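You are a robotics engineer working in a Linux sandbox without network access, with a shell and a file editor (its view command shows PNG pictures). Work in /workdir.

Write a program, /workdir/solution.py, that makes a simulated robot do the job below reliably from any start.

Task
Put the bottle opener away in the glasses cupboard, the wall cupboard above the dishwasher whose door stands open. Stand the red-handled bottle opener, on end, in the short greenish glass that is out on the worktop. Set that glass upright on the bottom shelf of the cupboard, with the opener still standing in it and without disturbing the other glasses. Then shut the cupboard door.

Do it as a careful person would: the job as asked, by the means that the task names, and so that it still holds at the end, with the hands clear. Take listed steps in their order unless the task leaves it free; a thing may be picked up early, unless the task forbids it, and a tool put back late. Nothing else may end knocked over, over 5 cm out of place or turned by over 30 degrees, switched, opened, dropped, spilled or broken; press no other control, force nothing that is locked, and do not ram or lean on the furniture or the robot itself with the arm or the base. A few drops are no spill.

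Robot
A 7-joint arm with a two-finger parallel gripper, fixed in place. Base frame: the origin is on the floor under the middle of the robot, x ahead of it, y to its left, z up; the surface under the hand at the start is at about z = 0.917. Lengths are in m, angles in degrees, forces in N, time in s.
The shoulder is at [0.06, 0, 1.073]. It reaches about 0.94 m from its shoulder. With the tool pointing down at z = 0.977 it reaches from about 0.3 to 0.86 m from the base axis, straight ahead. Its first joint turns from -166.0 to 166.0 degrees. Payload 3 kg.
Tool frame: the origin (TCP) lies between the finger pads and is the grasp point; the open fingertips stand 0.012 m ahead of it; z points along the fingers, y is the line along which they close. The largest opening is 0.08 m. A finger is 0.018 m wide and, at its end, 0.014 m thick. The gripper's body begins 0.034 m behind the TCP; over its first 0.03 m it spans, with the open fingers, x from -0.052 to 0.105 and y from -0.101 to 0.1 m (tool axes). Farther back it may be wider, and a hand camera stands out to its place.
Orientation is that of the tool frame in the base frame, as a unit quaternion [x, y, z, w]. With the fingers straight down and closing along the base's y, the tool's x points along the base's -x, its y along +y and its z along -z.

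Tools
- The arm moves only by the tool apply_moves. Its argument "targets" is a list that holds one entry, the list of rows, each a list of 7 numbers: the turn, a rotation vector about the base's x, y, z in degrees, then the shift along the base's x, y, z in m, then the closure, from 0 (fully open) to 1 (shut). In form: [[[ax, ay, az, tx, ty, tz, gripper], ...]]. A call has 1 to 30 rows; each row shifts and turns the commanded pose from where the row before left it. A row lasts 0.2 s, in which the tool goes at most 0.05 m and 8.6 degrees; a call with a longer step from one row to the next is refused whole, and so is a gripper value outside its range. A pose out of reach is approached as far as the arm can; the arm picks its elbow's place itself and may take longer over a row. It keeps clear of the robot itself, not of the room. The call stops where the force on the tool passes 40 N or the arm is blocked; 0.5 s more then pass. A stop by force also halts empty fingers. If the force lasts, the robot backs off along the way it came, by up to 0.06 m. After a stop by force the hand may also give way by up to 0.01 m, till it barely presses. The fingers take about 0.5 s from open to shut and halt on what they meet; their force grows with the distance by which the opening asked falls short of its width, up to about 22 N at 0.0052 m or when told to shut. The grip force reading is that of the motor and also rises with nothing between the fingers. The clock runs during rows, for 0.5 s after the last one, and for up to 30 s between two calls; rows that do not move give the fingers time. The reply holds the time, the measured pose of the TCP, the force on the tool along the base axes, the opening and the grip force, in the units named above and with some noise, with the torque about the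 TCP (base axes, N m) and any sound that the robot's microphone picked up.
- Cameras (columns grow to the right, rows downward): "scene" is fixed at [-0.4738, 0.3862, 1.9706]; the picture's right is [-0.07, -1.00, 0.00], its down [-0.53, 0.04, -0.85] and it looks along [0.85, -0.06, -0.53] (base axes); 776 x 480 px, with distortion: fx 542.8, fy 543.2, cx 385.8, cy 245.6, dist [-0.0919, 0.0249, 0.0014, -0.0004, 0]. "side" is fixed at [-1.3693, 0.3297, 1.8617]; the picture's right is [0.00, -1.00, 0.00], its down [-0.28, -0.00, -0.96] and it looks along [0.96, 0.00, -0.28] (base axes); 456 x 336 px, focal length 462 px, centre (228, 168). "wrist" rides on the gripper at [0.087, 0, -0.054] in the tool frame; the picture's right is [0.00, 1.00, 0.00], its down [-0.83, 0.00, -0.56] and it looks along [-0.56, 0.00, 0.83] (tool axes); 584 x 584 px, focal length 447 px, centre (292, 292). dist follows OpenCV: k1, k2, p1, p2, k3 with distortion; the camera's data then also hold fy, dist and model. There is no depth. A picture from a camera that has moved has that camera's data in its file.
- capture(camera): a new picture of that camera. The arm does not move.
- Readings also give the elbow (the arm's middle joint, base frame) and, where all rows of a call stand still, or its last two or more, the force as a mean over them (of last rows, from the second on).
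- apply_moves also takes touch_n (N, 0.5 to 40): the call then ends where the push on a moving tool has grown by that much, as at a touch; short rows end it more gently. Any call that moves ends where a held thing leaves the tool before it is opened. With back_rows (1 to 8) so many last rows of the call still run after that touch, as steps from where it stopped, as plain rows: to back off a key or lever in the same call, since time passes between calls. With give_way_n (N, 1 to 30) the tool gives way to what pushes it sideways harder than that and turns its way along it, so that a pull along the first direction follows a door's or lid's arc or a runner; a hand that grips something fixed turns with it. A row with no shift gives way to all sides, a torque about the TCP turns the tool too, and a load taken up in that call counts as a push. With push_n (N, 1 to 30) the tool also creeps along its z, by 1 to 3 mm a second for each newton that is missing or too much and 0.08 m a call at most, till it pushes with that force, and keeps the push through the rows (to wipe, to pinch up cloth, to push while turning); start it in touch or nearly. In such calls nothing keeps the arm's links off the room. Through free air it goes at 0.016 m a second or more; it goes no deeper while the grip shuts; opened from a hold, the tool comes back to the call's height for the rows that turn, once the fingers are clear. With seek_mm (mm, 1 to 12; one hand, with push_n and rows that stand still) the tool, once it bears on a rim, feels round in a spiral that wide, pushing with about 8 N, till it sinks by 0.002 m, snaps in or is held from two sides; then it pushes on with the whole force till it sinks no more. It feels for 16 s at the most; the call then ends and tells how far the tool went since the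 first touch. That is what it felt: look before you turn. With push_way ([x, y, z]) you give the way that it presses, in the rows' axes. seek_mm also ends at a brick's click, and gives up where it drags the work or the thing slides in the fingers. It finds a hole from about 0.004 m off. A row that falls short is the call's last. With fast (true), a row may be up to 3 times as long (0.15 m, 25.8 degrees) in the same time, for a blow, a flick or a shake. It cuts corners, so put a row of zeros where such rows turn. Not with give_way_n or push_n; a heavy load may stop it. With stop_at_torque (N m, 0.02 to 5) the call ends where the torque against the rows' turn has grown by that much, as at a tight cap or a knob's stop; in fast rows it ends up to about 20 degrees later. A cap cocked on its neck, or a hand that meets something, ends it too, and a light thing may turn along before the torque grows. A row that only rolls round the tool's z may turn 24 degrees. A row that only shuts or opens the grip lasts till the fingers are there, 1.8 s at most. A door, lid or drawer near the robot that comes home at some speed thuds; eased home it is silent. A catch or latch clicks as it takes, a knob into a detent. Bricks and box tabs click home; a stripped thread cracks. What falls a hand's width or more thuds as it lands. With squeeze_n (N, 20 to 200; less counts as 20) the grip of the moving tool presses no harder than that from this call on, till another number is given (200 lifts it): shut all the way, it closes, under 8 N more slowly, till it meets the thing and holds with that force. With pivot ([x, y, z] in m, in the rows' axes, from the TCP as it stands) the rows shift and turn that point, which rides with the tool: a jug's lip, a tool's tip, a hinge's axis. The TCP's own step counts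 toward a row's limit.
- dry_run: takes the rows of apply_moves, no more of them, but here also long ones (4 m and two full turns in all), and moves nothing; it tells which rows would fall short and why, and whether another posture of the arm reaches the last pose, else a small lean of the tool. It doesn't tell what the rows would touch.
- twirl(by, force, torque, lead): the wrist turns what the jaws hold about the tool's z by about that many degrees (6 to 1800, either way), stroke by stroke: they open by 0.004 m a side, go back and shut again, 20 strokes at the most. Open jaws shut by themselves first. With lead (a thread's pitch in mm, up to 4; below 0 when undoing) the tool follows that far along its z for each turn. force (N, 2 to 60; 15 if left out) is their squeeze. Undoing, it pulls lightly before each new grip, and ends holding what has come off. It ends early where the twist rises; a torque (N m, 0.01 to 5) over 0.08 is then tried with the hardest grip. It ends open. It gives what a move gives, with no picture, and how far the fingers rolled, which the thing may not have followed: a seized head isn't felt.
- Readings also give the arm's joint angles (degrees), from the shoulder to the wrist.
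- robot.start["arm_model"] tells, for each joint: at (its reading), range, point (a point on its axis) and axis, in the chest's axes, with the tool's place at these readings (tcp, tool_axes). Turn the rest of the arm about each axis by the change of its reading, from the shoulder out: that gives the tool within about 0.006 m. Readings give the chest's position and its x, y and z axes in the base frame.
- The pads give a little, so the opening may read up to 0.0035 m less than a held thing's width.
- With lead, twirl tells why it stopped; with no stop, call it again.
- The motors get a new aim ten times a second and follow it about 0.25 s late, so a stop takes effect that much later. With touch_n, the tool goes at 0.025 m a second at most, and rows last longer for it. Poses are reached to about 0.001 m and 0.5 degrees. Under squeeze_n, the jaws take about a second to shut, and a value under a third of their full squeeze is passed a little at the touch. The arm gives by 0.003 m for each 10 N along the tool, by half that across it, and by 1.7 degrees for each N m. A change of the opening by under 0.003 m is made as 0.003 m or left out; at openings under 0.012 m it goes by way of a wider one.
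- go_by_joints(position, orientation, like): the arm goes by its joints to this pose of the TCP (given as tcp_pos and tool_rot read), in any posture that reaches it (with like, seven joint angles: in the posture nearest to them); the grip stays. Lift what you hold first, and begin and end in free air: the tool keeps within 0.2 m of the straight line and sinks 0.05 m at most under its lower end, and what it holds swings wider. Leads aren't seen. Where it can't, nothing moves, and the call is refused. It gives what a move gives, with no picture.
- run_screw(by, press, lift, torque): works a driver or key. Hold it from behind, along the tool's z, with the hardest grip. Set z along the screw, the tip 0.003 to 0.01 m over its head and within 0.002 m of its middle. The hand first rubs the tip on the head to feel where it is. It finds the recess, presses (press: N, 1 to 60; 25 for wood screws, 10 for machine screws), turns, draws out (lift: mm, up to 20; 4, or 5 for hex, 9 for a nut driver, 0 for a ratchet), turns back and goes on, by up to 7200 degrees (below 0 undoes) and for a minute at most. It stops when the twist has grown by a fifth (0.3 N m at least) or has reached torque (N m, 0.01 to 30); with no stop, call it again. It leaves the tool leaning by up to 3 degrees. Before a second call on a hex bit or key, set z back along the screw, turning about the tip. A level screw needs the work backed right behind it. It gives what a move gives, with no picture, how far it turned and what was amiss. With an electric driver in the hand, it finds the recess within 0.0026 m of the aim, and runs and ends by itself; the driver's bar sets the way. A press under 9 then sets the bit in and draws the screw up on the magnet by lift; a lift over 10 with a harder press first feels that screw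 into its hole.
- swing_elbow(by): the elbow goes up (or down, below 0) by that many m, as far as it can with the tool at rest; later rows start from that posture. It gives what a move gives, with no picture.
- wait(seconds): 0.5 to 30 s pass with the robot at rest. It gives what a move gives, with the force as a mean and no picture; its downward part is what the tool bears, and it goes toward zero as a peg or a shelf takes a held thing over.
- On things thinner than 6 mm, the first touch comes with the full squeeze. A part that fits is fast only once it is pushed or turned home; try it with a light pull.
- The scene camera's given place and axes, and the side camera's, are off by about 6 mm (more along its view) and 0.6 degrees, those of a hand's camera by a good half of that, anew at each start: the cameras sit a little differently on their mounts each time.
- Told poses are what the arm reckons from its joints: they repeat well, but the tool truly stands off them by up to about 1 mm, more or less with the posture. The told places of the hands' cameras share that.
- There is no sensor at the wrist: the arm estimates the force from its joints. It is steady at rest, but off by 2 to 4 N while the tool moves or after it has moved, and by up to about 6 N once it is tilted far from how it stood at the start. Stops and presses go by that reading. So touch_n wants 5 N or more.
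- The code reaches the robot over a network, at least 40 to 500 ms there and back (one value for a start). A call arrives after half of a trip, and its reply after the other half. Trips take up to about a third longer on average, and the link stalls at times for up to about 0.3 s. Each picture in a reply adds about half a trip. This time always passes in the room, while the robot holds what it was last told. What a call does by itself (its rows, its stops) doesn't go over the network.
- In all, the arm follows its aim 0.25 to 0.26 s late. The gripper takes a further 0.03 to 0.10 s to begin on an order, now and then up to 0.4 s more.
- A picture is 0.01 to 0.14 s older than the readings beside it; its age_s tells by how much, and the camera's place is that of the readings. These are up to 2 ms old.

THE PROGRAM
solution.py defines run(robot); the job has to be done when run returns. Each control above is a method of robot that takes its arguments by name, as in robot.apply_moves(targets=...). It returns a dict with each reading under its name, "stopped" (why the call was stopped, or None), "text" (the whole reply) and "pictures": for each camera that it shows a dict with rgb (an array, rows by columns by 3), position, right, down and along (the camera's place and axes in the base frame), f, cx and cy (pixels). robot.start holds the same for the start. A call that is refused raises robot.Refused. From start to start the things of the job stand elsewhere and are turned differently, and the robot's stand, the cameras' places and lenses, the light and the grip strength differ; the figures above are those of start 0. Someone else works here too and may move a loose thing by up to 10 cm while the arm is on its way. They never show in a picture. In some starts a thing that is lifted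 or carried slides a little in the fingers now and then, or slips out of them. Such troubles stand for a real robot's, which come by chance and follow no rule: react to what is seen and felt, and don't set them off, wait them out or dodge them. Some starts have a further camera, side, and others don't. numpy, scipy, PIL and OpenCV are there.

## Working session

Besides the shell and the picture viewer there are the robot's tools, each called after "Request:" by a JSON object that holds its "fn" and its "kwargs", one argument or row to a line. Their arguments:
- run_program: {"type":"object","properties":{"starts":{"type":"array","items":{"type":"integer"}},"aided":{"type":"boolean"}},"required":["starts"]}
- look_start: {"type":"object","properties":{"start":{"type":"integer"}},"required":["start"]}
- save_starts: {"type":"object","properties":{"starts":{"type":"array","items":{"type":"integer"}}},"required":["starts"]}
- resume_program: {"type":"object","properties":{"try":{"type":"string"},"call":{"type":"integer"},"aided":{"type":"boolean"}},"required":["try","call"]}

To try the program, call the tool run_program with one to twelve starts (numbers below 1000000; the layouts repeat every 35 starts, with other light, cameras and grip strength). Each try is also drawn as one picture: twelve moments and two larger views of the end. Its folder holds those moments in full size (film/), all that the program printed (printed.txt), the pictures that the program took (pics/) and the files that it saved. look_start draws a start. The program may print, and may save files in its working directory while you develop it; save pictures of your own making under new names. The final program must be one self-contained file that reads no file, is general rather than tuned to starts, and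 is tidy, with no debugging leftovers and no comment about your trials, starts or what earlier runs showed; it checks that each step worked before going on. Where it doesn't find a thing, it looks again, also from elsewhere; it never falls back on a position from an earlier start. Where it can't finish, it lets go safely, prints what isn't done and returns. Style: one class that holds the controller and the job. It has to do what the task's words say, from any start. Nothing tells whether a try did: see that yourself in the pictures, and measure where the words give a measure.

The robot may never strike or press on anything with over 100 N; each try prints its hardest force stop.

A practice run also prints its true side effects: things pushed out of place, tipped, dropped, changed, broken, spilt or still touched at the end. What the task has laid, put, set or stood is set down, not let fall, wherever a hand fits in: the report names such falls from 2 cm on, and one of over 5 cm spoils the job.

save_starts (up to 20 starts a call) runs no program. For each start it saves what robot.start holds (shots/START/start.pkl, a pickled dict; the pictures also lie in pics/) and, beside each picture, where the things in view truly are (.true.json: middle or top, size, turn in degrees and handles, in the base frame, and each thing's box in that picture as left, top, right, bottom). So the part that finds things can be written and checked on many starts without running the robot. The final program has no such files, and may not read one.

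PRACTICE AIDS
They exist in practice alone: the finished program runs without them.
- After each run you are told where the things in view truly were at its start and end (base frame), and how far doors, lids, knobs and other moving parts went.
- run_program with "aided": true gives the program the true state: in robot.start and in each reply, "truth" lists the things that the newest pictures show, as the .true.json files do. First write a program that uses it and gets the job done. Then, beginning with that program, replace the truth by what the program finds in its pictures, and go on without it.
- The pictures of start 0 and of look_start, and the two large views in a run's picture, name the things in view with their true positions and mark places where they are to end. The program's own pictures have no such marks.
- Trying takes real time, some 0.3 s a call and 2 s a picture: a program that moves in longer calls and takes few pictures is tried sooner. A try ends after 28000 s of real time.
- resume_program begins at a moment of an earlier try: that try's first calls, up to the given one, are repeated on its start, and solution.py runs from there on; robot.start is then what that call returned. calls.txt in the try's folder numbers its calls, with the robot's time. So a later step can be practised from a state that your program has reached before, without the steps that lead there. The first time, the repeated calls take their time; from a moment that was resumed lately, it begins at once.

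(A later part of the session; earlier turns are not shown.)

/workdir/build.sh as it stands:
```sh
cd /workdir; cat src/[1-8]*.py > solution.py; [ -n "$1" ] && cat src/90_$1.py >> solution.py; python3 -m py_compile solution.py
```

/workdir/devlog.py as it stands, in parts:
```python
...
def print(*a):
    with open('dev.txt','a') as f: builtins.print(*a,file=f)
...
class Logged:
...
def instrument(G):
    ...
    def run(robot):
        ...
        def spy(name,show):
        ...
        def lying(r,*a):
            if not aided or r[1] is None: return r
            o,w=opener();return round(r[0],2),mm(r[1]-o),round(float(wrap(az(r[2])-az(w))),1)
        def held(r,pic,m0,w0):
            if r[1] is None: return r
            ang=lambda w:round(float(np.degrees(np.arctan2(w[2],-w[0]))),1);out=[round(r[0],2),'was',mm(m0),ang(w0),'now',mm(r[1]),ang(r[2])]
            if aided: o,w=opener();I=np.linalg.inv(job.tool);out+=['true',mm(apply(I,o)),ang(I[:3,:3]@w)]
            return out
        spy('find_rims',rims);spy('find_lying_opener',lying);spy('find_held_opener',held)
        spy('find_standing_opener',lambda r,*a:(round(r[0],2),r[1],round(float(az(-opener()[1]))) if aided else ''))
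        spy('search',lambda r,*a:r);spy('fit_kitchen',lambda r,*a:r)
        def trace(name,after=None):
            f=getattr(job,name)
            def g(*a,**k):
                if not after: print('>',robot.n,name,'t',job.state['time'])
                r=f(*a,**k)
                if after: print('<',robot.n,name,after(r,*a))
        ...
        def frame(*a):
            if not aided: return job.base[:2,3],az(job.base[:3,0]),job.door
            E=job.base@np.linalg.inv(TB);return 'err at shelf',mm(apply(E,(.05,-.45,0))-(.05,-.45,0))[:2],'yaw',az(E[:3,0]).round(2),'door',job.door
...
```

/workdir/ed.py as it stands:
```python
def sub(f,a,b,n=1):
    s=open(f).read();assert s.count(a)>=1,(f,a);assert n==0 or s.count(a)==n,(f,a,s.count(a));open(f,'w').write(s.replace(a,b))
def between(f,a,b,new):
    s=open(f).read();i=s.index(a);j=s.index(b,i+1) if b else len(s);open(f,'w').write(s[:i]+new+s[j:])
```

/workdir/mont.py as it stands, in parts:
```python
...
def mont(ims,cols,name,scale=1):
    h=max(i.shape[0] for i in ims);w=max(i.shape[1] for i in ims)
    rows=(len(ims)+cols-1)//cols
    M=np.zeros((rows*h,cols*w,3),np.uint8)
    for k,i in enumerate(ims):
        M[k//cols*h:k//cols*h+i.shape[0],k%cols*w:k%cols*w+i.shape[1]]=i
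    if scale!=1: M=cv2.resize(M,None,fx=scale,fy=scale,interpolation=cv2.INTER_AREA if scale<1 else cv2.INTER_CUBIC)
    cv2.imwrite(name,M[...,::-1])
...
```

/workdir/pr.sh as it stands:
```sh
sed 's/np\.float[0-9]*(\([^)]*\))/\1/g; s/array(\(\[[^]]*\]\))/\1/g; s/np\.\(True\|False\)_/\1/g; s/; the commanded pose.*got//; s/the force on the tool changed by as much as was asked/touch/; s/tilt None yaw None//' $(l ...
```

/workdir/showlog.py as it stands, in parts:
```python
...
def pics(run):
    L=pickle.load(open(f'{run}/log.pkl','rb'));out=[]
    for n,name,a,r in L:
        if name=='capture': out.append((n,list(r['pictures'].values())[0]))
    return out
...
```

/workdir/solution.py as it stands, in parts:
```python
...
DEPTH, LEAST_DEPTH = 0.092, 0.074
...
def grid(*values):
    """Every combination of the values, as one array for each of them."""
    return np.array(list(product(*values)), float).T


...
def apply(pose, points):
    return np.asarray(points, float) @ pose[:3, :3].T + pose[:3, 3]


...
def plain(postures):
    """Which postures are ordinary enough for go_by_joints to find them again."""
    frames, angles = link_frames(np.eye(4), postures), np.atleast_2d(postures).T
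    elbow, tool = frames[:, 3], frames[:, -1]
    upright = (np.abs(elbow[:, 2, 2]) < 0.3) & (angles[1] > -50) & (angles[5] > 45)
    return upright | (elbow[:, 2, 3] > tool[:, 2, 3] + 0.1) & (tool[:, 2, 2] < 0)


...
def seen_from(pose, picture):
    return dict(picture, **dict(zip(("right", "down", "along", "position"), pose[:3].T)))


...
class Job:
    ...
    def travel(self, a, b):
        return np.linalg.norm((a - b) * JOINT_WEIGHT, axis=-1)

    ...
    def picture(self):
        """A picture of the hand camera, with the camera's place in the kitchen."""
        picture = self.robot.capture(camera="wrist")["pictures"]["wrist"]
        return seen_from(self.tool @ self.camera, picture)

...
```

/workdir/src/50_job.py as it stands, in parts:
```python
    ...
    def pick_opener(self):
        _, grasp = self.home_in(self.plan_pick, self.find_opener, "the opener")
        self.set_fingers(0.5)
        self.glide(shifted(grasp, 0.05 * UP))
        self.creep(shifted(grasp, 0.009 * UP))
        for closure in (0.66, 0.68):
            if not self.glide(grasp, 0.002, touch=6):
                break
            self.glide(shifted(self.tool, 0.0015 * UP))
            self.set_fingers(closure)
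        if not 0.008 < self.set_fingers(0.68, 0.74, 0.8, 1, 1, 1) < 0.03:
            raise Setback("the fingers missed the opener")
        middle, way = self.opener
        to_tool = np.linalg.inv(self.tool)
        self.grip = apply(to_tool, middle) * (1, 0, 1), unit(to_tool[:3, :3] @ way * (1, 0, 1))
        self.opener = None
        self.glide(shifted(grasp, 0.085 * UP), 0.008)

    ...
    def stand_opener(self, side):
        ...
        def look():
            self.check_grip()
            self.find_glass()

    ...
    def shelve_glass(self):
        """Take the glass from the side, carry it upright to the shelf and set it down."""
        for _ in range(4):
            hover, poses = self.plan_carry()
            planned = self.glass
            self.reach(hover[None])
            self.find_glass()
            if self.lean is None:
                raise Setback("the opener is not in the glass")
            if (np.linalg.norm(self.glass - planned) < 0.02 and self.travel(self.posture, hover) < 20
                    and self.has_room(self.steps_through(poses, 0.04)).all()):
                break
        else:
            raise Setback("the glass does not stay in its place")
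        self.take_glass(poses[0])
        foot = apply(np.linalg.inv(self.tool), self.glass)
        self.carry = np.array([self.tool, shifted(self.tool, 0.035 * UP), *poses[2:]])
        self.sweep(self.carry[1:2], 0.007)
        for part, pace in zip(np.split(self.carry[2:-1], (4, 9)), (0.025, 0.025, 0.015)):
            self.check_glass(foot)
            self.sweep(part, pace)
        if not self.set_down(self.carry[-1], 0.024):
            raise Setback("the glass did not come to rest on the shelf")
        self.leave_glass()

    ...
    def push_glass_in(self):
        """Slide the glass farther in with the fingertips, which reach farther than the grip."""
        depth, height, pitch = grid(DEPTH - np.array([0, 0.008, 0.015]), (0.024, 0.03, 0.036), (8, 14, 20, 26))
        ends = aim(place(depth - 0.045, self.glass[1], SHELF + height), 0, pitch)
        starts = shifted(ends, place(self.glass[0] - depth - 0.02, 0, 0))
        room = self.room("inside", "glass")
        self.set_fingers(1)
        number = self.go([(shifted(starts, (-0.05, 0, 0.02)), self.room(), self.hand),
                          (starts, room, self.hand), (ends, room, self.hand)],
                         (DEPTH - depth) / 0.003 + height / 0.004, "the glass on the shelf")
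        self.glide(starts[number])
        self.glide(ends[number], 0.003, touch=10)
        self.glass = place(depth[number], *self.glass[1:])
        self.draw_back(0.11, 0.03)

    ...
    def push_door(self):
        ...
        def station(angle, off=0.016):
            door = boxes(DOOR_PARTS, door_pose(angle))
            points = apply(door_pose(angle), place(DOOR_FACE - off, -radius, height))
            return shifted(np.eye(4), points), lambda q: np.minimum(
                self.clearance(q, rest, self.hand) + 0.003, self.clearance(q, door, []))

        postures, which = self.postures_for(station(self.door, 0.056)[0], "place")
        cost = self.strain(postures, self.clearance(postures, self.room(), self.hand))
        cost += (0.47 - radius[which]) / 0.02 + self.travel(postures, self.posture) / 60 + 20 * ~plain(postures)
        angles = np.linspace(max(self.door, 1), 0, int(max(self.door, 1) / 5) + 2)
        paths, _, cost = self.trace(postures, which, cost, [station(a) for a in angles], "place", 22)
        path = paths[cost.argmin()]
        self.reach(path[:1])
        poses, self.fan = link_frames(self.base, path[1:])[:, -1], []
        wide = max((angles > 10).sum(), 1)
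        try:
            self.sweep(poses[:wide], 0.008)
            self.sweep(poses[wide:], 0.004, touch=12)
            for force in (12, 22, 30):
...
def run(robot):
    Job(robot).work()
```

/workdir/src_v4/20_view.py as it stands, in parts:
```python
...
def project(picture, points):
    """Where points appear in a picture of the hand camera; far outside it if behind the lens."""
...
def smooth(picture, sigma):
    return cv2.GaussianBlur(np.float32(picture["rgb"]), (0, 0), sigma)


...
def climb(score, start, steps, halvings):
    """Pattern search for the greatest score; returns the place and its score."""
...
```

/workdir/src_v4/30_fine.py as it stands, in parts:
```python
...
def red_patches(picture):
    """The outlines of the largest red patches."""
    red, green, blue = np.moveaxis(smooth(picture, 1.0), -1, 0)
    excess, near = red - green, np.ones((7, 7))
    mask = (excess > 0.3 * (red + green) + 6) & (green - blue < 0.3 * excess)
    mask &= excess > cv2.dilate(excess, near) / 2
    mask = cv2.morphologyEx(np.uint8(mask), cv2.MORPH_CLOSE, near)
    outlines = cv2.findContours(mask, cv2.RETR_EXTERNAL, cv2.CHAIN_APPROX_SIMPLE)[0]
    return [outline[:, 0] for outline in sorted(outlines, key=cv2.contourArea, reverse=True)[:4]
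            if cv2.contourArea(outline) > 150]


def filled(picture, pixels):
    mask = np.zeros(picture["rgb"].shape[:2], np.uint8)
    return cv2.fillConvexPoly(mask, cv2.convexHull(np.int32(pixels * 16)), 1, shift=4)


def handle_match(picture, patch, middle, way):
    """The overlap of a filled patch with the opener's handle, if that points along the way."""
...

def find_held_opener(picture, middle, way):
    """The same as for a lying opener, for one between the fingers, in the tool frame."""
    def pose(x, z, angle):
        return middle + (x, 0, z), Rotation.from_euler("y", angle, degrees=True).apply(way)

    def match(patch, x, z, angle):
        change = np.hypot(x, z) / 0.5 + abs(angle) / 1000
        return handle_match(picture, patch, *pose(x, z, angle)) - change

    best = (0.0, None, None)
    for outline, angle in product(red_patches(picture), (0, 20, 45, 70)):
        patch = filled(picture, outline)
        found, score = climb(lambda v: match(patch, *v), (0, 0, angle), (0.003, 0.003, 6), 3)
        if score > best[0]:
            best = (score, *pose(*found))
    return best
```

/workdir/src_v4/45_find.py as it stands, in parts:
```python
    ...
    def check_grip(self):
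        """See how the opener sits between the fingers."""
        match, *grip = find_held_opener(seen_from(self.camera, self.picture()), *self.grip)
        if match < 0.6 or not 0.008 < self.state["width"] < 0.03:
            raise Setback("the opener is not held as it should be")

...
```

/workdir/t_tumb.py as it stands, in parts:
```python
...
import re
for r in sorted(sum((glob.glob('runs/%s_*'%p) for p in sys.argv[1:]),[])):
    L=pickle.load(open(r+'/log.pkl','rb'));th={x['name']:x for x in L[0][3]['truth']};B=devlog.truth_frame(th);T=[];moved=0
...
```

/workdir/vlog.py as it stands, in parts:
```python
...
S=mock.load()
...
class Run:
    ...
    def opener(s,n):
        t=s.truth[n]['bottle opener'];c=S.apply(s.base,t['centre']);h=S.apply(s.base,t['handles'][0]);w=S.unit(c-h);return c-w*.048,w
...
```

```bash
cd /workdir && bash pr.sh runs/018_start36 200 | sed -n 1,70p; echo ======; bash pr.sh runs/018_start44 220 | sed -n 25,110p
```

```text
> 0 let_go t 0.0
    0 search ([-0.0031, -0.0025,  0.0037], 3.8597674)
    0 fit_kitchen ([-0.645, -0.795, 44.125, 62.25 ], 0.3942120632272334)
< 0 find_kitchen_roughly ('err at shelf', [-6.8, -2.9], 'yaw', -0.87, 'door', 62.25)
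    5 search ([-0.007 , -0.007 , -1.6226], 2.7459388)
< 8 find_door (61.5, 62.0)
    11 find_rims [(0.75, 0.091, -0.264), (0.73, 0.217, -0.375), (0.68, 0.217, -0.275), (0.65, 0.217, -0.174), (0.51, 0.086, -0.166), (0.22, 0.129, -0.398), (0.22, 0.135, -0.213)]
< 11 survey ('err at shelf', [0. , 5.5], 'yaw', 0.75, 'door', 61.5)
    13 find_rims ([0.85, 0.19, 0.17], [-0.13 , -0.424,  0.99 ], [0.3, 1.3, 0. ])
    13 find_standing_opener (0.0, None, 179)
    14 find_rims ([0.08, -1.0, -1.0], [-0.005, -0.582,  0.914], [ 125.3, -156.2,  -75.5])
    14 find_rims ([0.29, -1.0, -1.0], [ 0.151, -0.58 ,  0.914], [ 281.5, -154.6,  -75.5])
    14 find_lying_opener (0.77, [-0.3,  0.8,  1. ], 2.5)
    17 find_rims ([0.05, -1.0, -1.0], [-0.008, -0.583,  0.914], [ 121.9, -157.3,  -75.5])
    17 find_rims ([0.27, -1.0, -1.0], [ 0.15 , -0.581,  0.914], [ 280.7, -156.1,  -75.5])
    17 find_lying_opener (0.78, [-0.9, -0.9,  1. ], 3.8)
    19 find_rims ([0.13, -1.0, -1.0], [-0.016, -0.576,  0.914], [ 113.9, -150.8,  -75.5])
    19 find_rims ([0.3, -1.0, -1.0], [ 0.15 , -0.58 ,  0.914], [ 280.6, -154.3,  -75.5])
    19 find_lying_opener (0.74, [-3.2,  4.3,  1. ], 0.1)
    21 find_lying_opener (0.0, None, None)
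    23 find_rims ([0.05, -1.0, -1.0], [-0.007, -0.585,  0.914], [ 123.7, -159.5,  -75.5])
    23 find_rims ([0.5, -1.0, -1.0], [ 0.15 , -0.583,  0.914], [ 280.4, -158.1,  -75.5])
    23 find_lying_opener (1.02, [ 1.6, -1.1,  1. ], 1.5)
    23 find_rims ([0.47, 0.21, 0.14], [-0.129, -0.427,  0.99 ], [ 1.3, -1.7,  0. ])
    23 find_standing_opener (0.0, None, 179)
< 23 plan_carry ('az', -30.0, 'spot', [ 0.086, -0.449,  1.428], -10.0, 'pitch', 14.0)
> 23 pick_opener t 43.2
    29 find_rims ([0.05, -1.0, -1.0], [-0.004, -0.586,  0.914], [ 126.6, -160.5,  -75.5])
    29 find_rims ([0.49, -1.0, -1.0], [ 0.153, -0.584,  0.914], [ 283.1, -159.1,  -75.5])
    29 find_lying_opener (1.14, [-0.7, -0.6,  1. ], 0.7)
    29 find_rims ([0.0, 0.0, 0.0], [-0.035, -0.527,  0.99 ], [  95.3, -101.7,    0. ])
Setback: the fingers missed the opener.
> 34 let_go t 73.3
    36 find_rims ([0.0, 0.0, 0.0], [-0.429, -0.727,  0.99 ], [-298.7, -301.7,    0. ])
    41 find_rims ([0.77, 0.2, 0.18], [-0.13 , -0.428,  0.99 ], [ 0.3, -2.7,  0. ])
    41 find_standing_opener (0.0, None, 179)
    42 find_rims ([0.0, -1.0, -1.0], [ 0.22 , -0.571,  0.914], [ 350.5, -145.5,  -75.5])
    42 find_rims ([0.13, -1.0, -1.0], [ 0.074, -0.58 ,  0.914], [ 204.1, -154.4,  -75.5])
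    42 find_lying_opener (0.96, [ 0.9, -4.5,  1. ], 2.7)
    42 find_rims ([0.77, 0.21, 0.2], [-0.131, -0.428,  0.99 ], [-0.7, -2.7,  0. ])
    42 find_standing_opener (0.0, None, 179)
< 42 plan_carry ('az', -18.0, 'spot', [ 0.086, -0.449,  1.428], -10.0, 'pitch', 14.0)
> 42 pick_opener t 87.9
    46 find_rims ([0.52, -1.0, -1.0], [ 0.227, -0.575,  0.914], [ 357.6, -149.9,  -75.5])
    46 find_rims ([0.06, -1.0, -1.0], [ 0.071, -0.58 ,  0.914], [ 201.5, -154.9,  -75.5])
    46 find_lying_opener (1.14, [-0.1, -0.3,  1. ], 0.6)
    46 find_rims ([0.0, 0.0, 0.0], [-0.231, -0.528,  0.99 ], [-100.7, -102.7,    0. ])
   held 51 bottle opener [ 2.3 -0.2  8.1] 10.1 w 0.0217
> 52 stand_opener t 113.2
    56 find_held_opener [0.89, 'was', [1.4, 0. , 7.1], 12.0, 'now', [8.9, 0. , 3.3], 24.5, 'true', [1.3, 0.2, 8.1], 10.3]
    57 find_rims ([0.71, 0.3, 0.17], [-0.129, -0.426,  0.99 ], [ 1.3, -0.7,  0. ])
  call 60 apply_moves t 136.5 stopped stopped in row 26: touch dev 0.0 F [-2.1, -0.2, 4.0] w 0.0217 []
< 60 set_down (True, [-0.2, -0.1, -1.8])
   truth 61 bottle opener [0.624, -0.104, 0.981] tilt 56 yaw 110.0 
    63 find_rims ([0.68, 0.29, 0.17], [-0.129, -0.425,  0.99 ], [0.6, 1. , 0. ])
    63 find_standing_opener (0.89, 330.0, -25)
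> 63 shelve_glass t 142.2
< 63 plan_carry ('az', -25.0, 'spot', [ 0.086, -0.449,  1.428], -10.0, 'pitch', 14.0)
    65 find_rims ([0.67, 0.22, 0.21], [-0.13 , -0.426,  0.99 ], [-0.4,  0. ,  0. ])
    65 find_standing_opener (0.93, 334.0, -25)
    67 find_rims ([0.64, -1.0, -1.0], [-0.13 , -0.426,  0.99 ], [-0.4,  0. ,  0. ])
    67 find_standing_opener (0.94, 334.0, -25)
    69 find_rims ([0.49, -1.0, -1.0], [-0.13 , -0.426,  0.99 ], [-0.4,  0. ,  0. ])
    69 find_standing_opener (0.9, 334.0, -25)
   held 70 green glass [-21.7   0.1  11.6] 0.0 w 0.0688
    72 find_standing_opener (0.94, 334.0, -25)
    74 find_standing_opener (0.95, 349.0, -11)
    76 find_standing_opener (0.93, -8.0, -6)
  call 78 apply_moves t 174.6 stopped stopped in row 8: touch dev 0.0 F [-1.1, -0.6, 2.0] w 0.0688 []
< 78 set_down (True, [-0. ,  0.6, -0.2])
======
    35 find_rims ([0.84, 0.22, 0.16], [-0.093, -0.299,  0.99 ], [0.2, 0.4, 0. ])
  call 38 apply_moves t 75.6 stopped stopped in row 26: touch dev 0.0 F [-2.7, -1.7, 2.9] w 0.0216 []
< 38 set_down (True, [ 0.1,  0.8, -0.8])
   truth 39 bottle opener [0.596, 0.204, 0.982] tilt 56 yaw 176.0 
    41 find_rims ([0.72, 0.2, 0.18], [-0.093, -0.3  ,  0.99 ], [ 0.2, -0.6,  0. ])
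    41 find_standing_opener (0.92, 353.0, -7)
> 41 shelve_glass t 80.6
< 41 plan_carry ('az', -4.0, 'spot', [ 0.086, -0.459,  1.428], -10.0, 'pitch', 14.0)
    50 find_rims ([0.7, 0.2, 0.17], [-0.094, -0.299,  0.99 ], [-0.8,  0.4,  0. ])
    50 find_standing_opener (0.91, 353.0, -7)
< 50 plan_carry ('az', -19.0, 'spot', [ 0.086, -0.459,  1.428], -10.0, 'pitch', 14.0)
    53 find_rims ([0.69, 0.17, 0.17], [-0.093, -0.299,  0.99 ], [0.2, 0.4, 0. ])
    53 find_standing_opener (0.93, 353.0, -7)
    55 find_rims ([0.7, -1.0, -1.0], [-0.094, -0.299,  0.99 ], [-0.8,  0.4,  0. ])
    55 find_standing_opener (0.93, 353.0, -7)
    57 find_rims ([0.45, -1.0, -1.0], [-0.094, -0.299,  0.99 ], [-0.8,  0.4,  0. ])
    57 find_standing_opener (0.94, 353.0, -7)
   held 58 green glass [-21.5  -0.2  12.2] 0.0 w 0.0689
  call 59 apply_moves t 115.6 stopped stopped in row 5: the held thing left the tool; the commanded pose is now the measured one dev 0.0 F [0.6, 0.0, 1.7] w 0.0149 []
   truth 59 green glass [0.573, 0.215, 0.951] tilt 1 yaw 131.0 
Setback: what was held has slipped out.
> 59 let_go t 115.6
   truth 60 bottle opener [0.586, 0.21, 0.981] tilt 56 yaw 158.0 
    63 find_rims ([0.68, 0.2, 0.18], [-0.104, -0.291,  0.99 ], [-0.7,  0.5,  0. ])
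    63 find_standing_opener (0.93, 337.0, -24)
> 63 shelve_glass t 122.2
< 63 plan_carry ('az', -13.0, 'spot', [ 0.086, -0.459,  1.428], -10.0, 'pitch', 14.0)
    65 find_rims ([0.69, 0.18, 0.16], [-0.104, -0.291,  0.99 ], [-0.7,  0.5,  0. ])
    65 find_standing_opener (0.94, 337.0, -24)
    67 find_rims ([0.71, -1.0, -1.0], [-0.104, -0.291,  0.99 ], [-0.7,  0.5,  0. ])
    67 find_standing_opener (0.94, 337.0, -24)
    69 find_rims ([0.45, -1.0, -1.0], [-0.104, -0.291,  0.99 ], [-0.7,  0.5,  0. ])
    69 find_standing_opener (0.95, 337.0, -24)
   held 70 green glass [-21.9  -0.3  11.8] 0.0 w 0.0697
   truth 71 green glass [0.56, 0.218, 0.951] tilt 2 yaw 132.0 
Setback: the glass has slid in the fingers.
> 72 let_go t 136.0
> 72 return_glass t 136.0
  call 73 apply_moves t 137.9 stopped stopped in row 1: the held thing left the tool; the commanded pose is now the measured one dev 0.0 F [-1.3, 1.3, -0.8] w 0.0 []
   truth 73 bottle opener [0.576, 0.214, 0.982] tilt 53 yaw 162.0 
   truth 73 green glass [0.562, 0.218, 0.952] tilt 3 yaw 131.0 
Setback: what was held has slipped out.
> 73 let_go t 137.9
   truth 74 bottle opener [0.572, 0.214, 0.981] tilt 56 yaw 162.0 
   truth 74 green glass [0.56, 0.218, 0.95] tilt 0 yaw 132.0 
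    77 find_rims ([0.71, 0.19, 0.17], [-0.117, -0.287,  0.99 ], [ 0.4, -0.2,  0. ])
    77 find_standing_opener (0.9, 337.0, -20)
> 77 shelve_glass t 144.6
< 77 plan_carry ('az', -7.0, 'spot', [ 0.086, -0.459,  1.428], -10.0, 'pitch', 14.0)
    80 find_rims ([0.7, 0.2, 0.18], [-0.117, -0.287,  0.99 ], [ 0.4, -0.2,  0. ])
    80 find_standing_opener (0.92, 341.0, -20)
    82 find_rims ([0.71, -1.0, -1.0], [-0.118, -0.287,  0.99 ], [-0.6, -0.2,  0. ])
    82 find_standing_opener (0.93, 341.0, -20)
    84 find_rims ([0.46, -1.0, -1.0], [-0.117, -0.287,  0.99 ], [ 0.4, -0.2,  0. ])
    84 find_standing_opener (0.92, 341.0, -20)
   held 85 green glass [-21.1  -0.5  12. ] 0.0 w 0.0695
    87 find_standing_opener (0.91, 341.0, -20)
    89 find_standing_opener (0.89, 322.0, -34)
    91 find_standing_opener (0.93, 349.0, -13)
  call 93 apply_moves t 177.1 stopped stopped in row 8: touch dev 0.0 F [-0.7, 1.2, -1.6] w 0.0691 []
< 93 set_down (True, [ 0.1, -0.4, -1.7])
> 96 check_shelf t 184.1
    97 find_rims ([0.58, 0.09, 0.09], [ 0.093, -0.459,  1.444], [-0.5,  1.5,  0. ])
    97 find_standing_opener (0.93, 330.0, -27)
> 97 push_door t 184.1
   truth 115 glasses cupboard door [0.496, 0.28, 1.705]  41.1
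   truth 116 glasses cupboard door [0.615, 0.22, 1.705]  14.7
  call 117 apply_moves t 244.1 stopped None dev 0.0 F [-0.8, -0.1, 0.5] w 0.0 ['heard: click']
   truth 117 glasses cupboard door [0.689, 0.212, 1.705]  -0.0
< 120 find_door (0.5, -0.0)
Done: the glass stands in the shut cupboard with the opener in it.
real time 425
```

```bash
cd /workdir && export OMP_NUM_THREADS=1 OPENBLAS_NUM_THREADS=1 && python3 t_moves.py 018 2>&1 | cut -c1-220
```

```text
018_start36 31 t 66.3 bottle opener [ 0.098 -0.59   0.922] -> [ 0.156 -0.584  0.922] tcp [ 0.051 -0.59   0.994] [ 0.049 -0.589  0.978] dist 0.086 0.074 w 0.04
018_start36 32 t 69.2 bottle opener [ 0.156 -0.584  0.922] -> [ 0.173 -0.583  0.922] tcp [ 0.049 -0.589  0.978] [ 0.049 -0.589  0.938] dist 0.120 0.107 w 0.04
018_start40 63 SLIP t 120.8 tcp [-0.238 -0.282  1.009] from [-0.238 -0.283  0.975] w before 0.0693 stopped in row 6:  None
018_start40 63 t 120.8 bottle opener [-0.222 -0.293  0.981] -> [-0.228 -0.287  0.981] tcp [-0.238 -0.283  0.975] [-0.238 -0.282  1.009] dist 0.020 0.034 w 0.0069
018_start40 63 t 120.8 green glass [-0.231 -0.284  0.95 ] -> [-0.238 -0.279  0.95 ] tcp [-0.238 -0.283  0.975] [-0.238 -0.282  1.009] dist 0.026 0.060 w 0.0069
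018_start40 80 SLIP t 151.1 tcp [-0.159 -0.403  1.045] from [-0.245 -0.279  1.009] w before 0.0693 stopped in row 9:  None
018_start41 31 SLIP t 68.2 tcp [ 0.016 -0.396  1.051] from [ 0.019 -0.506  1.013] w before 0.0221 the held thing lef None
018_start41 44 SLIP t 93.9 tcp [ 0.013 -0.46   1.012] from [ 0.013 -0.46   1.011] w before 0.0127 stopped in row 1:  None
018_start41 85 SLIP t 169.3 tcp [-0.016 -0.326  1.036] from [ 0.089 -0.251  1.009] w before 0.0694 stopped in row 7:  None
018_start41 85 t 169.3 bottle opener [ 0.108 -0.254  1.018] -> [ 0.025 -0.303  0.982] tcp [ 0.089 -0.251  1.009] [-0.016 -0.326  1.036] dist 0.021 0.145 w 0.0031
018_start41 85 t 169.3 green glass [ 0.095 -0.253  0.986] -> [ 0.018 -0.292  0.95 ] tcp [ 0.089 -0.251  1.009] [-0.016 -0.326  1.036] dist 0.024 0.142 w 0.0031
018_start42 27 t 61.7 bottle opener [-0.161 -0.517  0.922] -> [-0.187 -0.435  0.921] tcp [-0.164 -0.528  1.033] [-0.206 -0.535  0.991] dist 0.111 0.084 w 0.08
018_start42 40 SLIP t 92.1 tcp [-0.228 -0.415  1.011] from [-0.229 -0.414  0.926] w before 0.0221 stopped in row 11: None
018_start43 23 t 47.7 bottle opener [ 0.1   -0.482  0.922] -> [ 0.045 -0.471  0.922] tcp [ 0.094 -0.863  1.049] [ 0.131 -0.518  0.991] dist 0.402 0.083 w 0.08
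018_start43 25 t 50.4 bottle opener [ 0.045 -0.471  0.922] -> [ 0.008 -0.466  0.922] tcp [ 0.131 -0.518  0.991] [ 0.074 -0.507  0.991] dist 0.120 0.083 w 0.08
018_start44 59 SLIP t 115.6 tcp [-0.105 -0.295  1.01 ] from [-0.105 -0.295  0.974] w before 0.0689 stopped in row 5:  None
018_start44 59 t 115.6 green glass [-0.099 -0.297  0.95 ] -> [-0.11  -0.288  0.951] tcp [-0.105 -0.295  0.974] [-0.105 -0.295  1.01 ] dist 0.025 0.060 w 0.0149
018_start44 71 t 136.0 bottle opener [-0.097 -0.293  0.981] -> [-0.114 -0.287  0.985] tcp [-0.115 -0.287  0.974] [-0.115 -0.287  1.01 ] dist 0.020 0.035 w 0.072
018_start44 71 t 136.0 green glass [-0.109 -0.288  0.95 ] -> [-0.123 -0.285  0.951] tcp [-0.115 -0.287  0.974] [-0.115 -0.287  1.01 ] dist 0.025 0.060 w 0.072
018_start44 73 SLIP t 137.9 tcp [-0.115 -0.287  1.009] from [-0.115 -0.287  1.01 ] w before 0.072 stopped in row 1:  None
```

```bash
cd /workdir && ls runs/018_start36/pics | head -40; cat mont.py; cat vlog.py
```

```text
000_scene.json
000_scene.png
000_side.json
000_side.png
000_wrist.json
000_wrist.png
003_wrist.json
003_wrist.png
006_wrist.json
006_wrist.png
010_wrist.json
010_wrist.png
014_wrist.json
014_wrist.png
016_wrist.json
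016_wrist.png
017_wrist.json
017_wrist.png
021_wrist.json
021_wrist.png
024_wrist.json
024_wrist.png
026_wrist.json
026_wrist.png
029_wrist.json
029_wrist.png
037_wrist.json
037_wrist.png
047_wrist.json
047_wrist.png
053_wrist.json
053_wrist.png
054_wrist.json
054_wrist.png
060_wrist.json
060_wrist.png
074_wrist.json
074_wrist.png
075_wrist.json
075_wrist.png
import pickle,sys
import numpy as np, cv2
def mont(ims,cols,name,scale=1):
    h=max(i.shape[0] for i in ims);w=max(i.shape[1] for i in ims)
    rows=(len(ims)+cols-1)//cols
    M=np.zeros((rows*h,cols*w,3),np.uint8)
    for k,i in enumerate(ims):
        M[k//cols*h:k//cols*h+i.shape[0],k%cols*w:k%cols*w+i.shape[1]]=i
    if scale!=1: M=cv2.resize(M,None,fx=scale,fy=scale,interpolation=cv2.INTER_AREA if scale<1 else cv2.INTER_CUBIC)
    cv2.imwrite(name,M[...,::-1])
if __name__=='__main__':
    cam=sys.argv[1]; a,b=int(sys.argv[2]),int(sys.argv[3])
    ims=[]
    for s in range(a,b):
        d=pickle.load(open(f'shots/{s}/start.pkl','rb'))
        if cam not in d['pictures']: continue
        im=d['pictures'][cam]['rgb'].copy()
        cv2.putText(im,str(s),(5,25),0,0.9,(255,255,0),2)
        ims.append(im)
    mont(ims,3,f'v/{cam}_{a}.png',float(sys.argv[4]))
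"""pictures of a logged run, in the true kitchen frame with calibrated mount"""
import sys;sys.path.insert(0,'/workdir')
import mock,numpy as np,pickle,devlog,cv2,glob
from scipy.spatial.transform import Rotation
from mont import mont
np.set_printoptions(precision=4,suppress=True,linewidth=200)
S=mock.load()
def tool(d):
    T=S.shifted(np.eye(4),d['tcp_pos']);T[:3,:3]=Rotation.from_quat(d['tool_rot']).as_matrix();return T
class Run:
    def __init__(s,run):
        if not isinstance(run,str) or run.isdigit(): run=glob.glob('/workdir/runs/%03d_*'%int(run))[0]
        s.name=run;L=pickle.load(open(run+'/log.pkl','rb'));d=L[0][3];p=d['pictures']['wrist']
        cam=np.linalg.inv(tool(d))@S.camera_pose(p);p=S.seen_from(cam,p)
        off,s.cal=S.search(lambda *v:S.edge_score(p,S.PAD_EDGES,S.shifted(np.eye(4),S.place(*v))),(.014,)*3,23)
        s.cam=S.shifted(cam,-off);s.off=off;th={};s.pics={};s.truth={};s.tool={};s.state={};s.tags={};s.tumblers=[]
        for n,name,a,r in L:
            for x in r.get('truth') or []:
                if x['name']=='green glass' and x['centre'][2]>1.7: continue
                th[x['name']]=x
                if x['name']=='water glass' and not any(np.linalg.norm(np.subtract(x['centre'],t))<.02 for t in s.tumblers): s.tumblers.append(x['centre'])
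            if n==0: s.base=devlog.truth_frame(th)
            if 'tcp_pos' in r: d=r
            if 'wrist' in r['pictures']:
                s.tool[n]=s.base@tool(d);s.pics[n]=S.seen_from(s.tool[n]@s.cam,r['pictures']['wrist']);s.truth[n]=dict(th);s.state[n]=d;s.tags[n]=r.get('tag')
        s.tumblers=S.apply(s.base,s.tumblers)
    def glass(s,n): return S.apply(s.base,s.truth[n]['green glass']['centre'])
    def opener(s,n):
        t=s.truth[n]['bottle opener'];c=S.apply(s.base,t['centre']);h=S.apply(s.base,t['handles'][0]);w=S.unit(c-h);return c-w*.048,w
    def tagged(s,t): return [n for n in s.pics if s.tags[n]==t]
def draw(pic,points,im=None,col=(0,255,0)):
    im=pic['rgb'].copy() if im is None else im
    for u in S.project(pic,np.reshape(points,(-1,3))): cv2.circle(im,tuple(int(v) for v in np.round(u)),1,col,-1)
    return im
def edge_points(E,pose=np.eye(4)): return S.apply(pose,np.vstack([np.linspace(a,b,20) for a,b,_,_ in E]))
```

```bash
cd /workdir && export OMP_NUM_THREADS=1 OPENBLAS_NUM_THREADS=1 && ./build.sh && python3 - <<'E'
from vlog import *
R=Run('runs/018_start36')
ims=[]
for n in (14,17,19,23,29,42):
    p=R.pics[n];im=p['rgb'].copy()
    for o in S.red_patches(p): cv2.polylines(im,[o],True,(0,255,0),1)
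    cv2.putText(im,str(n),(5,25),0,0.9,(255,255,0),2)
    ims.append(im)
mont(ims,3,'v/s36.png',0.9)
E
```

```text
(no output)
```

View /workdir/v/s36.png

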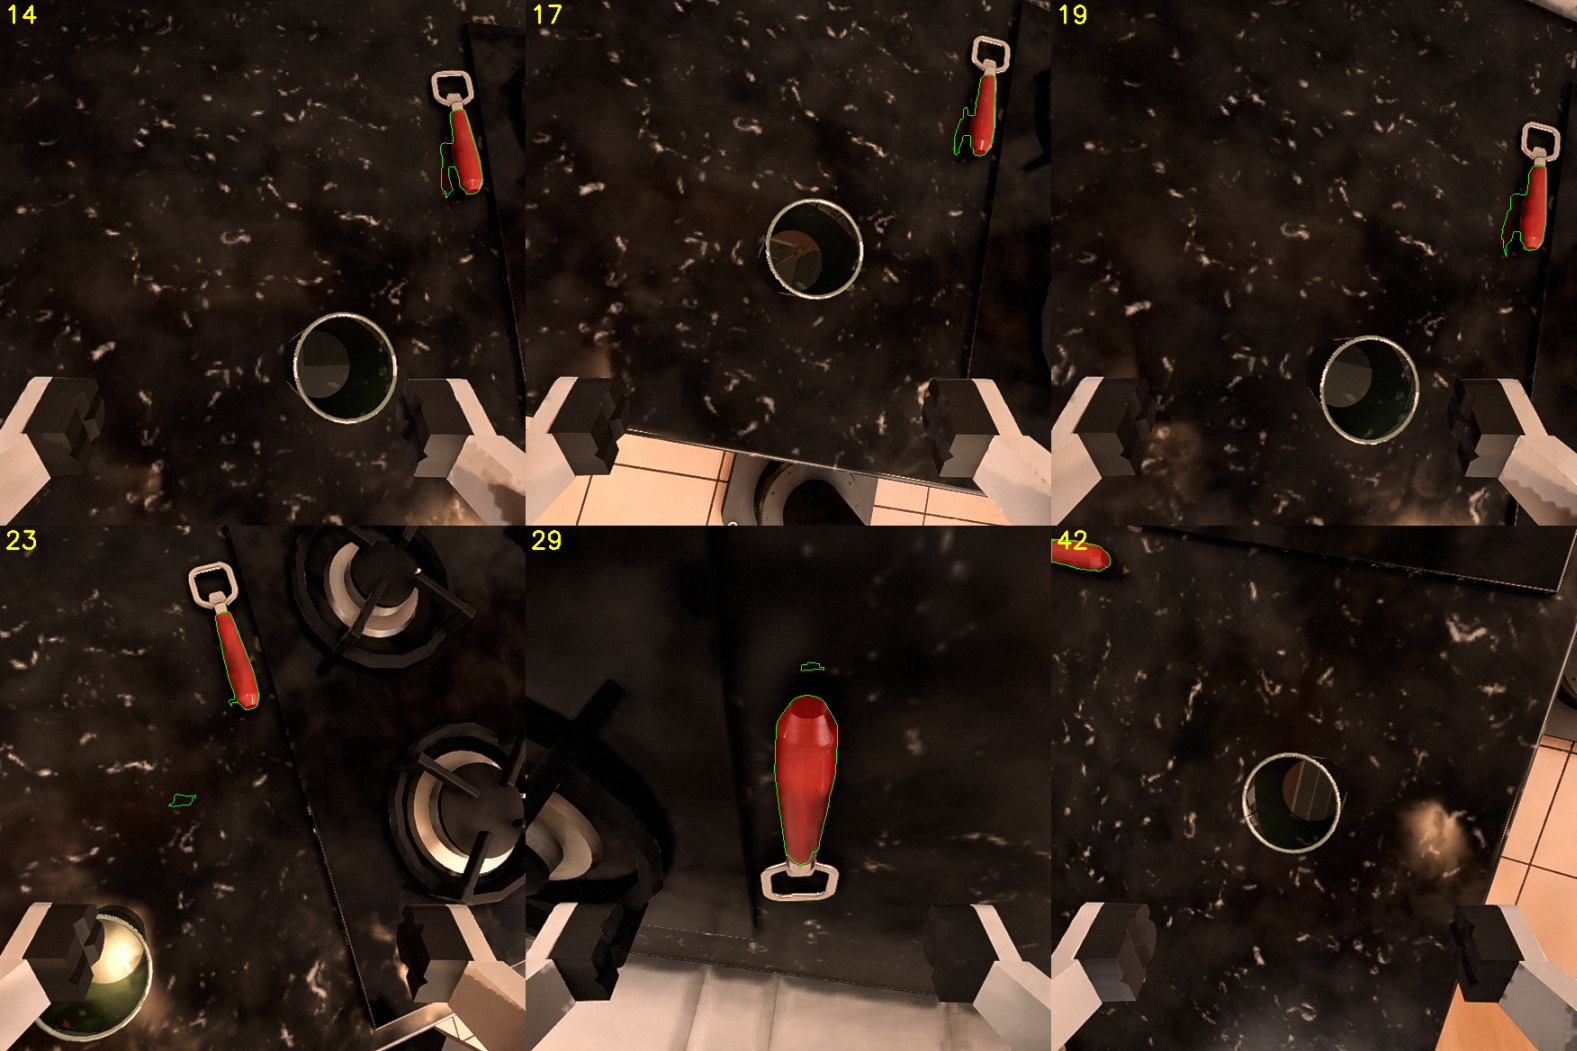

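```bash
cd /workdir && export OMP_NUM_THREADS=1 OPENBLAS_NUM_THREADS=1 && cat > t_red.py <<'E'
from vlog import *
import sys,glob
from multiprocessing import Pool
def patches(wide,share):
    def red_patches(picture):
        red, green, blue = np.moveaxis(S.smooth(picture, 1.0), -1, 0)
        excess, near = red - green, np.ones((7, 7))
        mask = (excess > 0.3 * (red + green) + 6) & (green - blue < 0.3 * excess)
        strong = excess*mask
        mask &= excess > cv2.dilate(excess, near) / 2
        if wide: mask &= excess > cv2.dilate(strong, np.ones((wide,wide)))*share
        mask = cv2.morphologyEx(np.uint8(mask), cv2.MORPH_CLOSE, near)
        outlines = cv2.findContours(mask, cv2.RETR_EXTERNAL, cv2.CHAIN_APPROX_SIMPLE)[0]
        return [outline[:, 0] for outline in sorted(outlines, key=cv2.contourArea, reverse=True)[:4] if cv2.contourArea(outline) > 150]
    return red_patches
V=[(0,0),(41,.2),(41,.3),(41,.4)]
def one(run):
    R=Run(run);out=[]
    for n,p in R.pics.items():
        if 'bottle opener' not in R.truth[n]: continue
        o,w=R.opener(n)
        u=S.project(p,np.array([o-.022*w,o+.065*w]))
        if u.min()<5 or u.max()>579: continue
        row=[]
        for v in V:
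            best=0
            for outline in patches(*v)(p):
                patch=S.filled(p,outline)
                m=S.handle_match(p,patch,o,w)
                if m>.15: m=S.climb(lambda x:S.handle_match(p,patch,o+x[0]*p['right']+x[1]*p['down'],w),(0,0),(.002,.002),3)[1]
                best=max(best,m)
            row.append(best)
        out.append((run[5:],n,R.tags[n] or '',abs(w[2])<.1 and o[2]<.93,row))
    return out
if __name__=='__main__':
    runs=[r for p in sys.argv[1:] for r in sorted(glob.glob('runs/%s_*'%p))]
    with Pool(2) as P: A=[x for r in P.map(one,runs) for x in r]
    pickle.dump(A,open('/tmp/red.pkl','wb'))
    for kind in ('find_opener','check_grip','find_glass','take_glass','check_glass','check_shelf'):
        B=[a for a in A if kind in a[2].split('/')]
        M=np.array([a[4] for a in B])
        print(kind,len(B),'mean',M.mean(0).round(3),'p5',np.percentile(M,5,0).round(2))
        for a in B:
            if np.ptp(a[4])>.06: print('    ',a[0],a[1],a[3],np.round(a[4],2))
E
python3 t_red.py 016 017 018
```

```text
find_opener 94 mean [0.872 0.879 0.879 0.878] p5 [0.67 0.74 0.74 0.73]
     018_start36 14 True [0.63 0.84 0.84 0.84]
     018_start36 17 True [0.65 0.83 0.83 0.82]
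     018_start36 19 True [0.59 0.84 0.84 0.83]
     018_start36 23 True [0.82 0.88 0.88 0.88]
check_grip 24 mean [0.869 0.871 0.87  0.862] p5 [0.75 0.76 0.76 0.74]
find_glass 155 mean [0.891 0.892 0.892 0.892] p5 [0.76 0.77 0.77 0.76]
     017_start29 27 True [0.66 0.64 0.61 0.56]
     018_start36 13 True [0.63 0.84 0.84 0.84]
take_glass 45 mean [0.908 0.908 0.909 0.91 ] p5 [0.85 0.85 0.85 0.85]
check_glass 55 mean [0.914 0.914 0.914 0.915] p5 [0.82 0.82 0.82 0.82]
check_shelf 7 mean [0.89  0.89  0.89  0.893] p5 [0.86 0.86 0.86 0.87]
```

```bash
cd /workdir && export OMP_NUM_THREADS=1 OPENBLAS_NUM_THREADS=1 && python3 - <<'E'
from ed import *
import inspect,ed
print(inspect.getsource(ed))
E
python3 t_moves.py 013 015 016 017 018 2>&1 | grep SLIP | cut -c1-150; grep -h "truth.*green glass" runs/01[3-8]_*/dev.txt | awk '{for(i=1;i<=NF;i++) if($i=="tilt") print $(i+1)}' | sort -n | uniq -c
```

```text
def sub(f,a,b,n=1):
    s=open(f).read();assert s.count(a)>=1,(f,a);assert n==0 or s.count(a)==n,(f,a,s.count(a));open(f,'w').write(s.replace(a,b))
def between(f,a,b,new):
    s=open(f).read();i=s.index(a);j=s.index(b,i+1) if b else len(s);open(f,'w').write(s[:i]+new+s[j:])

013_start13 27 SLIP t 56.9 tcp [-0.119 -0.5    1.038] from [-0.13  -0.556  1.012] w before 0.0207 stopped in row 12: None
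013_start13 89 SLIP t 183.2 tcp [-0.002 -0.314  1.135] from [-0.109 -0.278  1.135] w before 0.0187 stopped in row 8:  None
013_start13 108 SLIP t 222.7 tcp [-0.078 -0.267  1.102] from [-0.056 -0.251  1.081] w before 0.0194 stopped in row 5:  None
013_start15 26 SLIP t 51.1 tcp [-0.053 -0.53   0.97 ] from [-0.052 -0.53   0.926] w before 0.022 stopped in row 6:  None
013_start4 27 SLIP t 60.2 tcp [-0.046 -0.299  1.032] from [-0.046 -0.299  1.032] w before 0.0135 the held thing lef None
013_start4 147 SLIP t 274.6 tcp [-0.08  -0.472  1.035] from [-0.033 -0.426  1.001] w before 0.0675 stopped in row 5:  None
013_start4 158 SLIP t 297.2 tcp [-0.124 -0.447  1.134] from [-0.086 -0.433  1.001] w before 0.0683 stopped in row 8:  thud
015_start13 26 SLIP t 53.5 tcp [-0.118 -0.51   1.035] from [-0.13  -0.557  1.014] w before 0.0218 stopped in row 10: None
015_start13 68 SLIP t 135.4 tcp [-0.07  -0.342  1.037] from [-0.016 -0.309  1.01 ] w before 0.0697 stopped in row 5:  None
016_start15 29 SLIP t 63.5 tcp [-0.111 -0.447  1.011] from [-0.053 -0.53   1.011] w before 0.0168 stopped in row 7:  None
016_start15 51 SLIP t 102.2 tcp [-0.06  -0.487  0.997] from [-0.06  -0.486  0.926] w before 0.022 stopped in row 10: None
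016_start18 63 SLIP t 105.1 tcp [-0.179 -0.474  1.037] from [-0.247 -0.396  1.009] w before 0.0691 stopped in row 6:  None
016_start18 77 SLIP t 130.9 tcp [-0.206 -0.437  1.01 ] from [-0.206 -0.437  0.974] w before 0.0697 stopped in row 5:  None
016_start22 36 SLIP t 73.4 tcp [ 0.045 -0.525  0.983] from [ 0.045 -0.526  0.925] w before 0.0224 stopped in row 8:  None
017_start27 58 SLIP t 103.0 tcp [-0.088 -0.257  1.03 ] from [-0.072 -0.123  1.009] w before 0.0695 stopped in row 7:  None
017_start32 27 SLIP t 52.1 tcp [-0.048 -0.518  0.971] from [-0.047 -0.517  0.925] w before 0.022 stopped in row 6:  None
017_start32 50 SLIP t 95.7 tcp [-0.047 -0.433  1.02 ] from [-0.046 -0.465  1.014] w before 0.022 stopped in row 5:  None
018_start40 63 SLIP t 120.8 tcp [-0.238 -0.282  1.009] from [-0.238 -0.283  0.975] w before 0.0693 stopped in row 6:  None
018_start40 80 SLIP t 151.1 tcp [-0.159 -0.403  1.045] from [-0.245 -0.279  1.009] w before 0.0693 stopped in row 9:  None
018_start41 31 SLIP t 68.2 tcp [ 0.016 -0.396  1.051] from [ 0.019 -0.506  1.013] w before 0.0221 the held thing lef None
018_start41 44 SLIP t 93.9 tcp [ 0.013 -0.46   1.012] from [ 0.013 -0.46   1.011] w before 0.0127 stopped in row 1:  None
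018_start41 85 SLIP t 169.3 tcp [-0.016 -0.326  1.036] from [ 0.089 -0.251  1.009] w before 0.0694 stopped in row 7:  None
018_start42 40 SLIP t 92.1 tcp [-0.228 -0.415  1.011] from [-0.229 -0.414  0.926] w before 0.0221 stopped in row 11: None
018_start44 59 SLIP t 115.6 tcp [-0.105 -0.295  1.01 ] from [-0.105 -0.295  0.974] w before 0.0689 stopped in row 5:  None
018_start44 73 SLIP t 137.9 tcp [-0.115 -0.287  1.009] from [-0.115 -0.287  1.01 ] w before 0.072 stopped in row 1:  None
     30 0
      2 1
      8 2
      6 3
      6 4
      1 5
      2 6
      2 7
      1 9
      1 11
```

```bash
cd /workdir && export OMP_NUM_THREADS=1 OPENBLAS_NUM_THREADS=1 && python3 - <<'E'
from ed import *
f='src/30_fine.py'
sub(f,'''    """The outlines of the largest red patches."""''','''    """The outlines of the largest red patches, without their blur and their dim reflections."""''')
sub(f,'''    mask &= excess > cv2.dilate(excess, near) / 2
''','''    mask &= excess > np.maximum(cv2.dilate(excess, near) / 2, cv2.dilate(excess * mask, far) / 4)
''')
sub(f,'''    excess, near = red - green, np.ones((7, 7))
''','''    excess, near, far = red - green, np.ones((7, 7)), np.ones((41, 41))
''')
between(f,'def find_held_opener',None,'''def held_opener_match(picture, middle, way):
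    """The best match for the opener between the fingers, about as given in the tool frame."""
    def match(patch, x, z, angle):
        turned = Rotation.from_euler("y", angle, degrees=True).apply(way)
        change = np.hypot(x, z) / 0.5 + abs(angle) / 1000
        return handle_match(picture, patch, middle + (x, 0, z), turned) - change

    best = 0.0
    for outline, angle in product(red_patches(picture), (0, 20, 45, 70)):
        patch = filled(picture, outline)
        best = max(best, climb(lambda v: match(patch, *v), (0, 0, angle), (0.003, 0.003, 6), 3)[1])
    return best
''')
f='src/45_find.py'
sub(f,'''        """See how the opener sits between the fingers."""
        match, *grip = find_held_opener(seen_from(self.camera, self.picture()), *self.grip)
''','''        """Make sure that the opener is still between the fingers."""
        match = held_opener_match(seen_from(self.camera, self.picture()), *self.grip)
''')
sub('devlog.py',"spy('find_held_opener',held)","spy('held_opener_match',lambda r,*a:round(r,2))")
E
./build.sh; grep -n "find_held_opener" *.py | grep -v "^solution" | cut -c1-120; awk 'length>110{print FILENAME": "FNR": "length}' solution.py; python3 -m pyflakes solution.py 2>&1 | head; python3 - <<'E'
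import re,ast
s=open('/workdir/solution.py').read();t=ast.parse(s)
names=[n.name for n in ast.walk(t) if isinstance(n,(ast.FunctionDef,ast.ClassDef))]
for n in t.body:
    if isinstance(n,ast.Assign):
        for x in ast.walk(n.targets[0]):
            if isinstance(x,ast.Name): names.append(x.id)
names+=sorted(set(re.findall(r'self\.(\w+) =',s)))
print([n for n in names if len(re.findall(r'\b'+n+r'\b',s))<2])
print(len(s.splitlines()))
E
```

```text
solution.py: 1371: 111
solution.py: 1400: 112
python3.13: No module named pyflakes
['__init__']
1496
```

```bash
cd /workdir && export OMP_NUM_THREADS=1 OPENBLAS_NUM_THREADS=1 && python3 - <<'E'
from ed import *
f='src/50_job.py'
sub(f,'''        depth, height, pitch = grid(DEPTH - np.array([0, 0.008, 0.015]), (0.024, 0.03, 0.036), (8, 14, 20, 26))
''','''        depth, height, pitch = grid(DEPTH - np.array([0, 0.008, 0.015]), (0.024, 0.03, 0.036),
                                    (8, 14, 20, 26))
''')
sub(f,'''        cost += (0.47 - radius[which]) / 0.02 + self.travel(postures, self.posture) / 60 + 20 * ~plain(postures)
''','''        cost += (0.47 - radius[which]) / 0.02 + self.travel(postures, self.posture) / 60
        cost += 20 * ~plain(postures)
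''')
E
./build.sh; awk 'length>110{print FILENAME": "FNR": "length}' solution.py; rm -rf src_v5; cp -r src src_v5; ./build.sh dev
```

```text
(no output)
```

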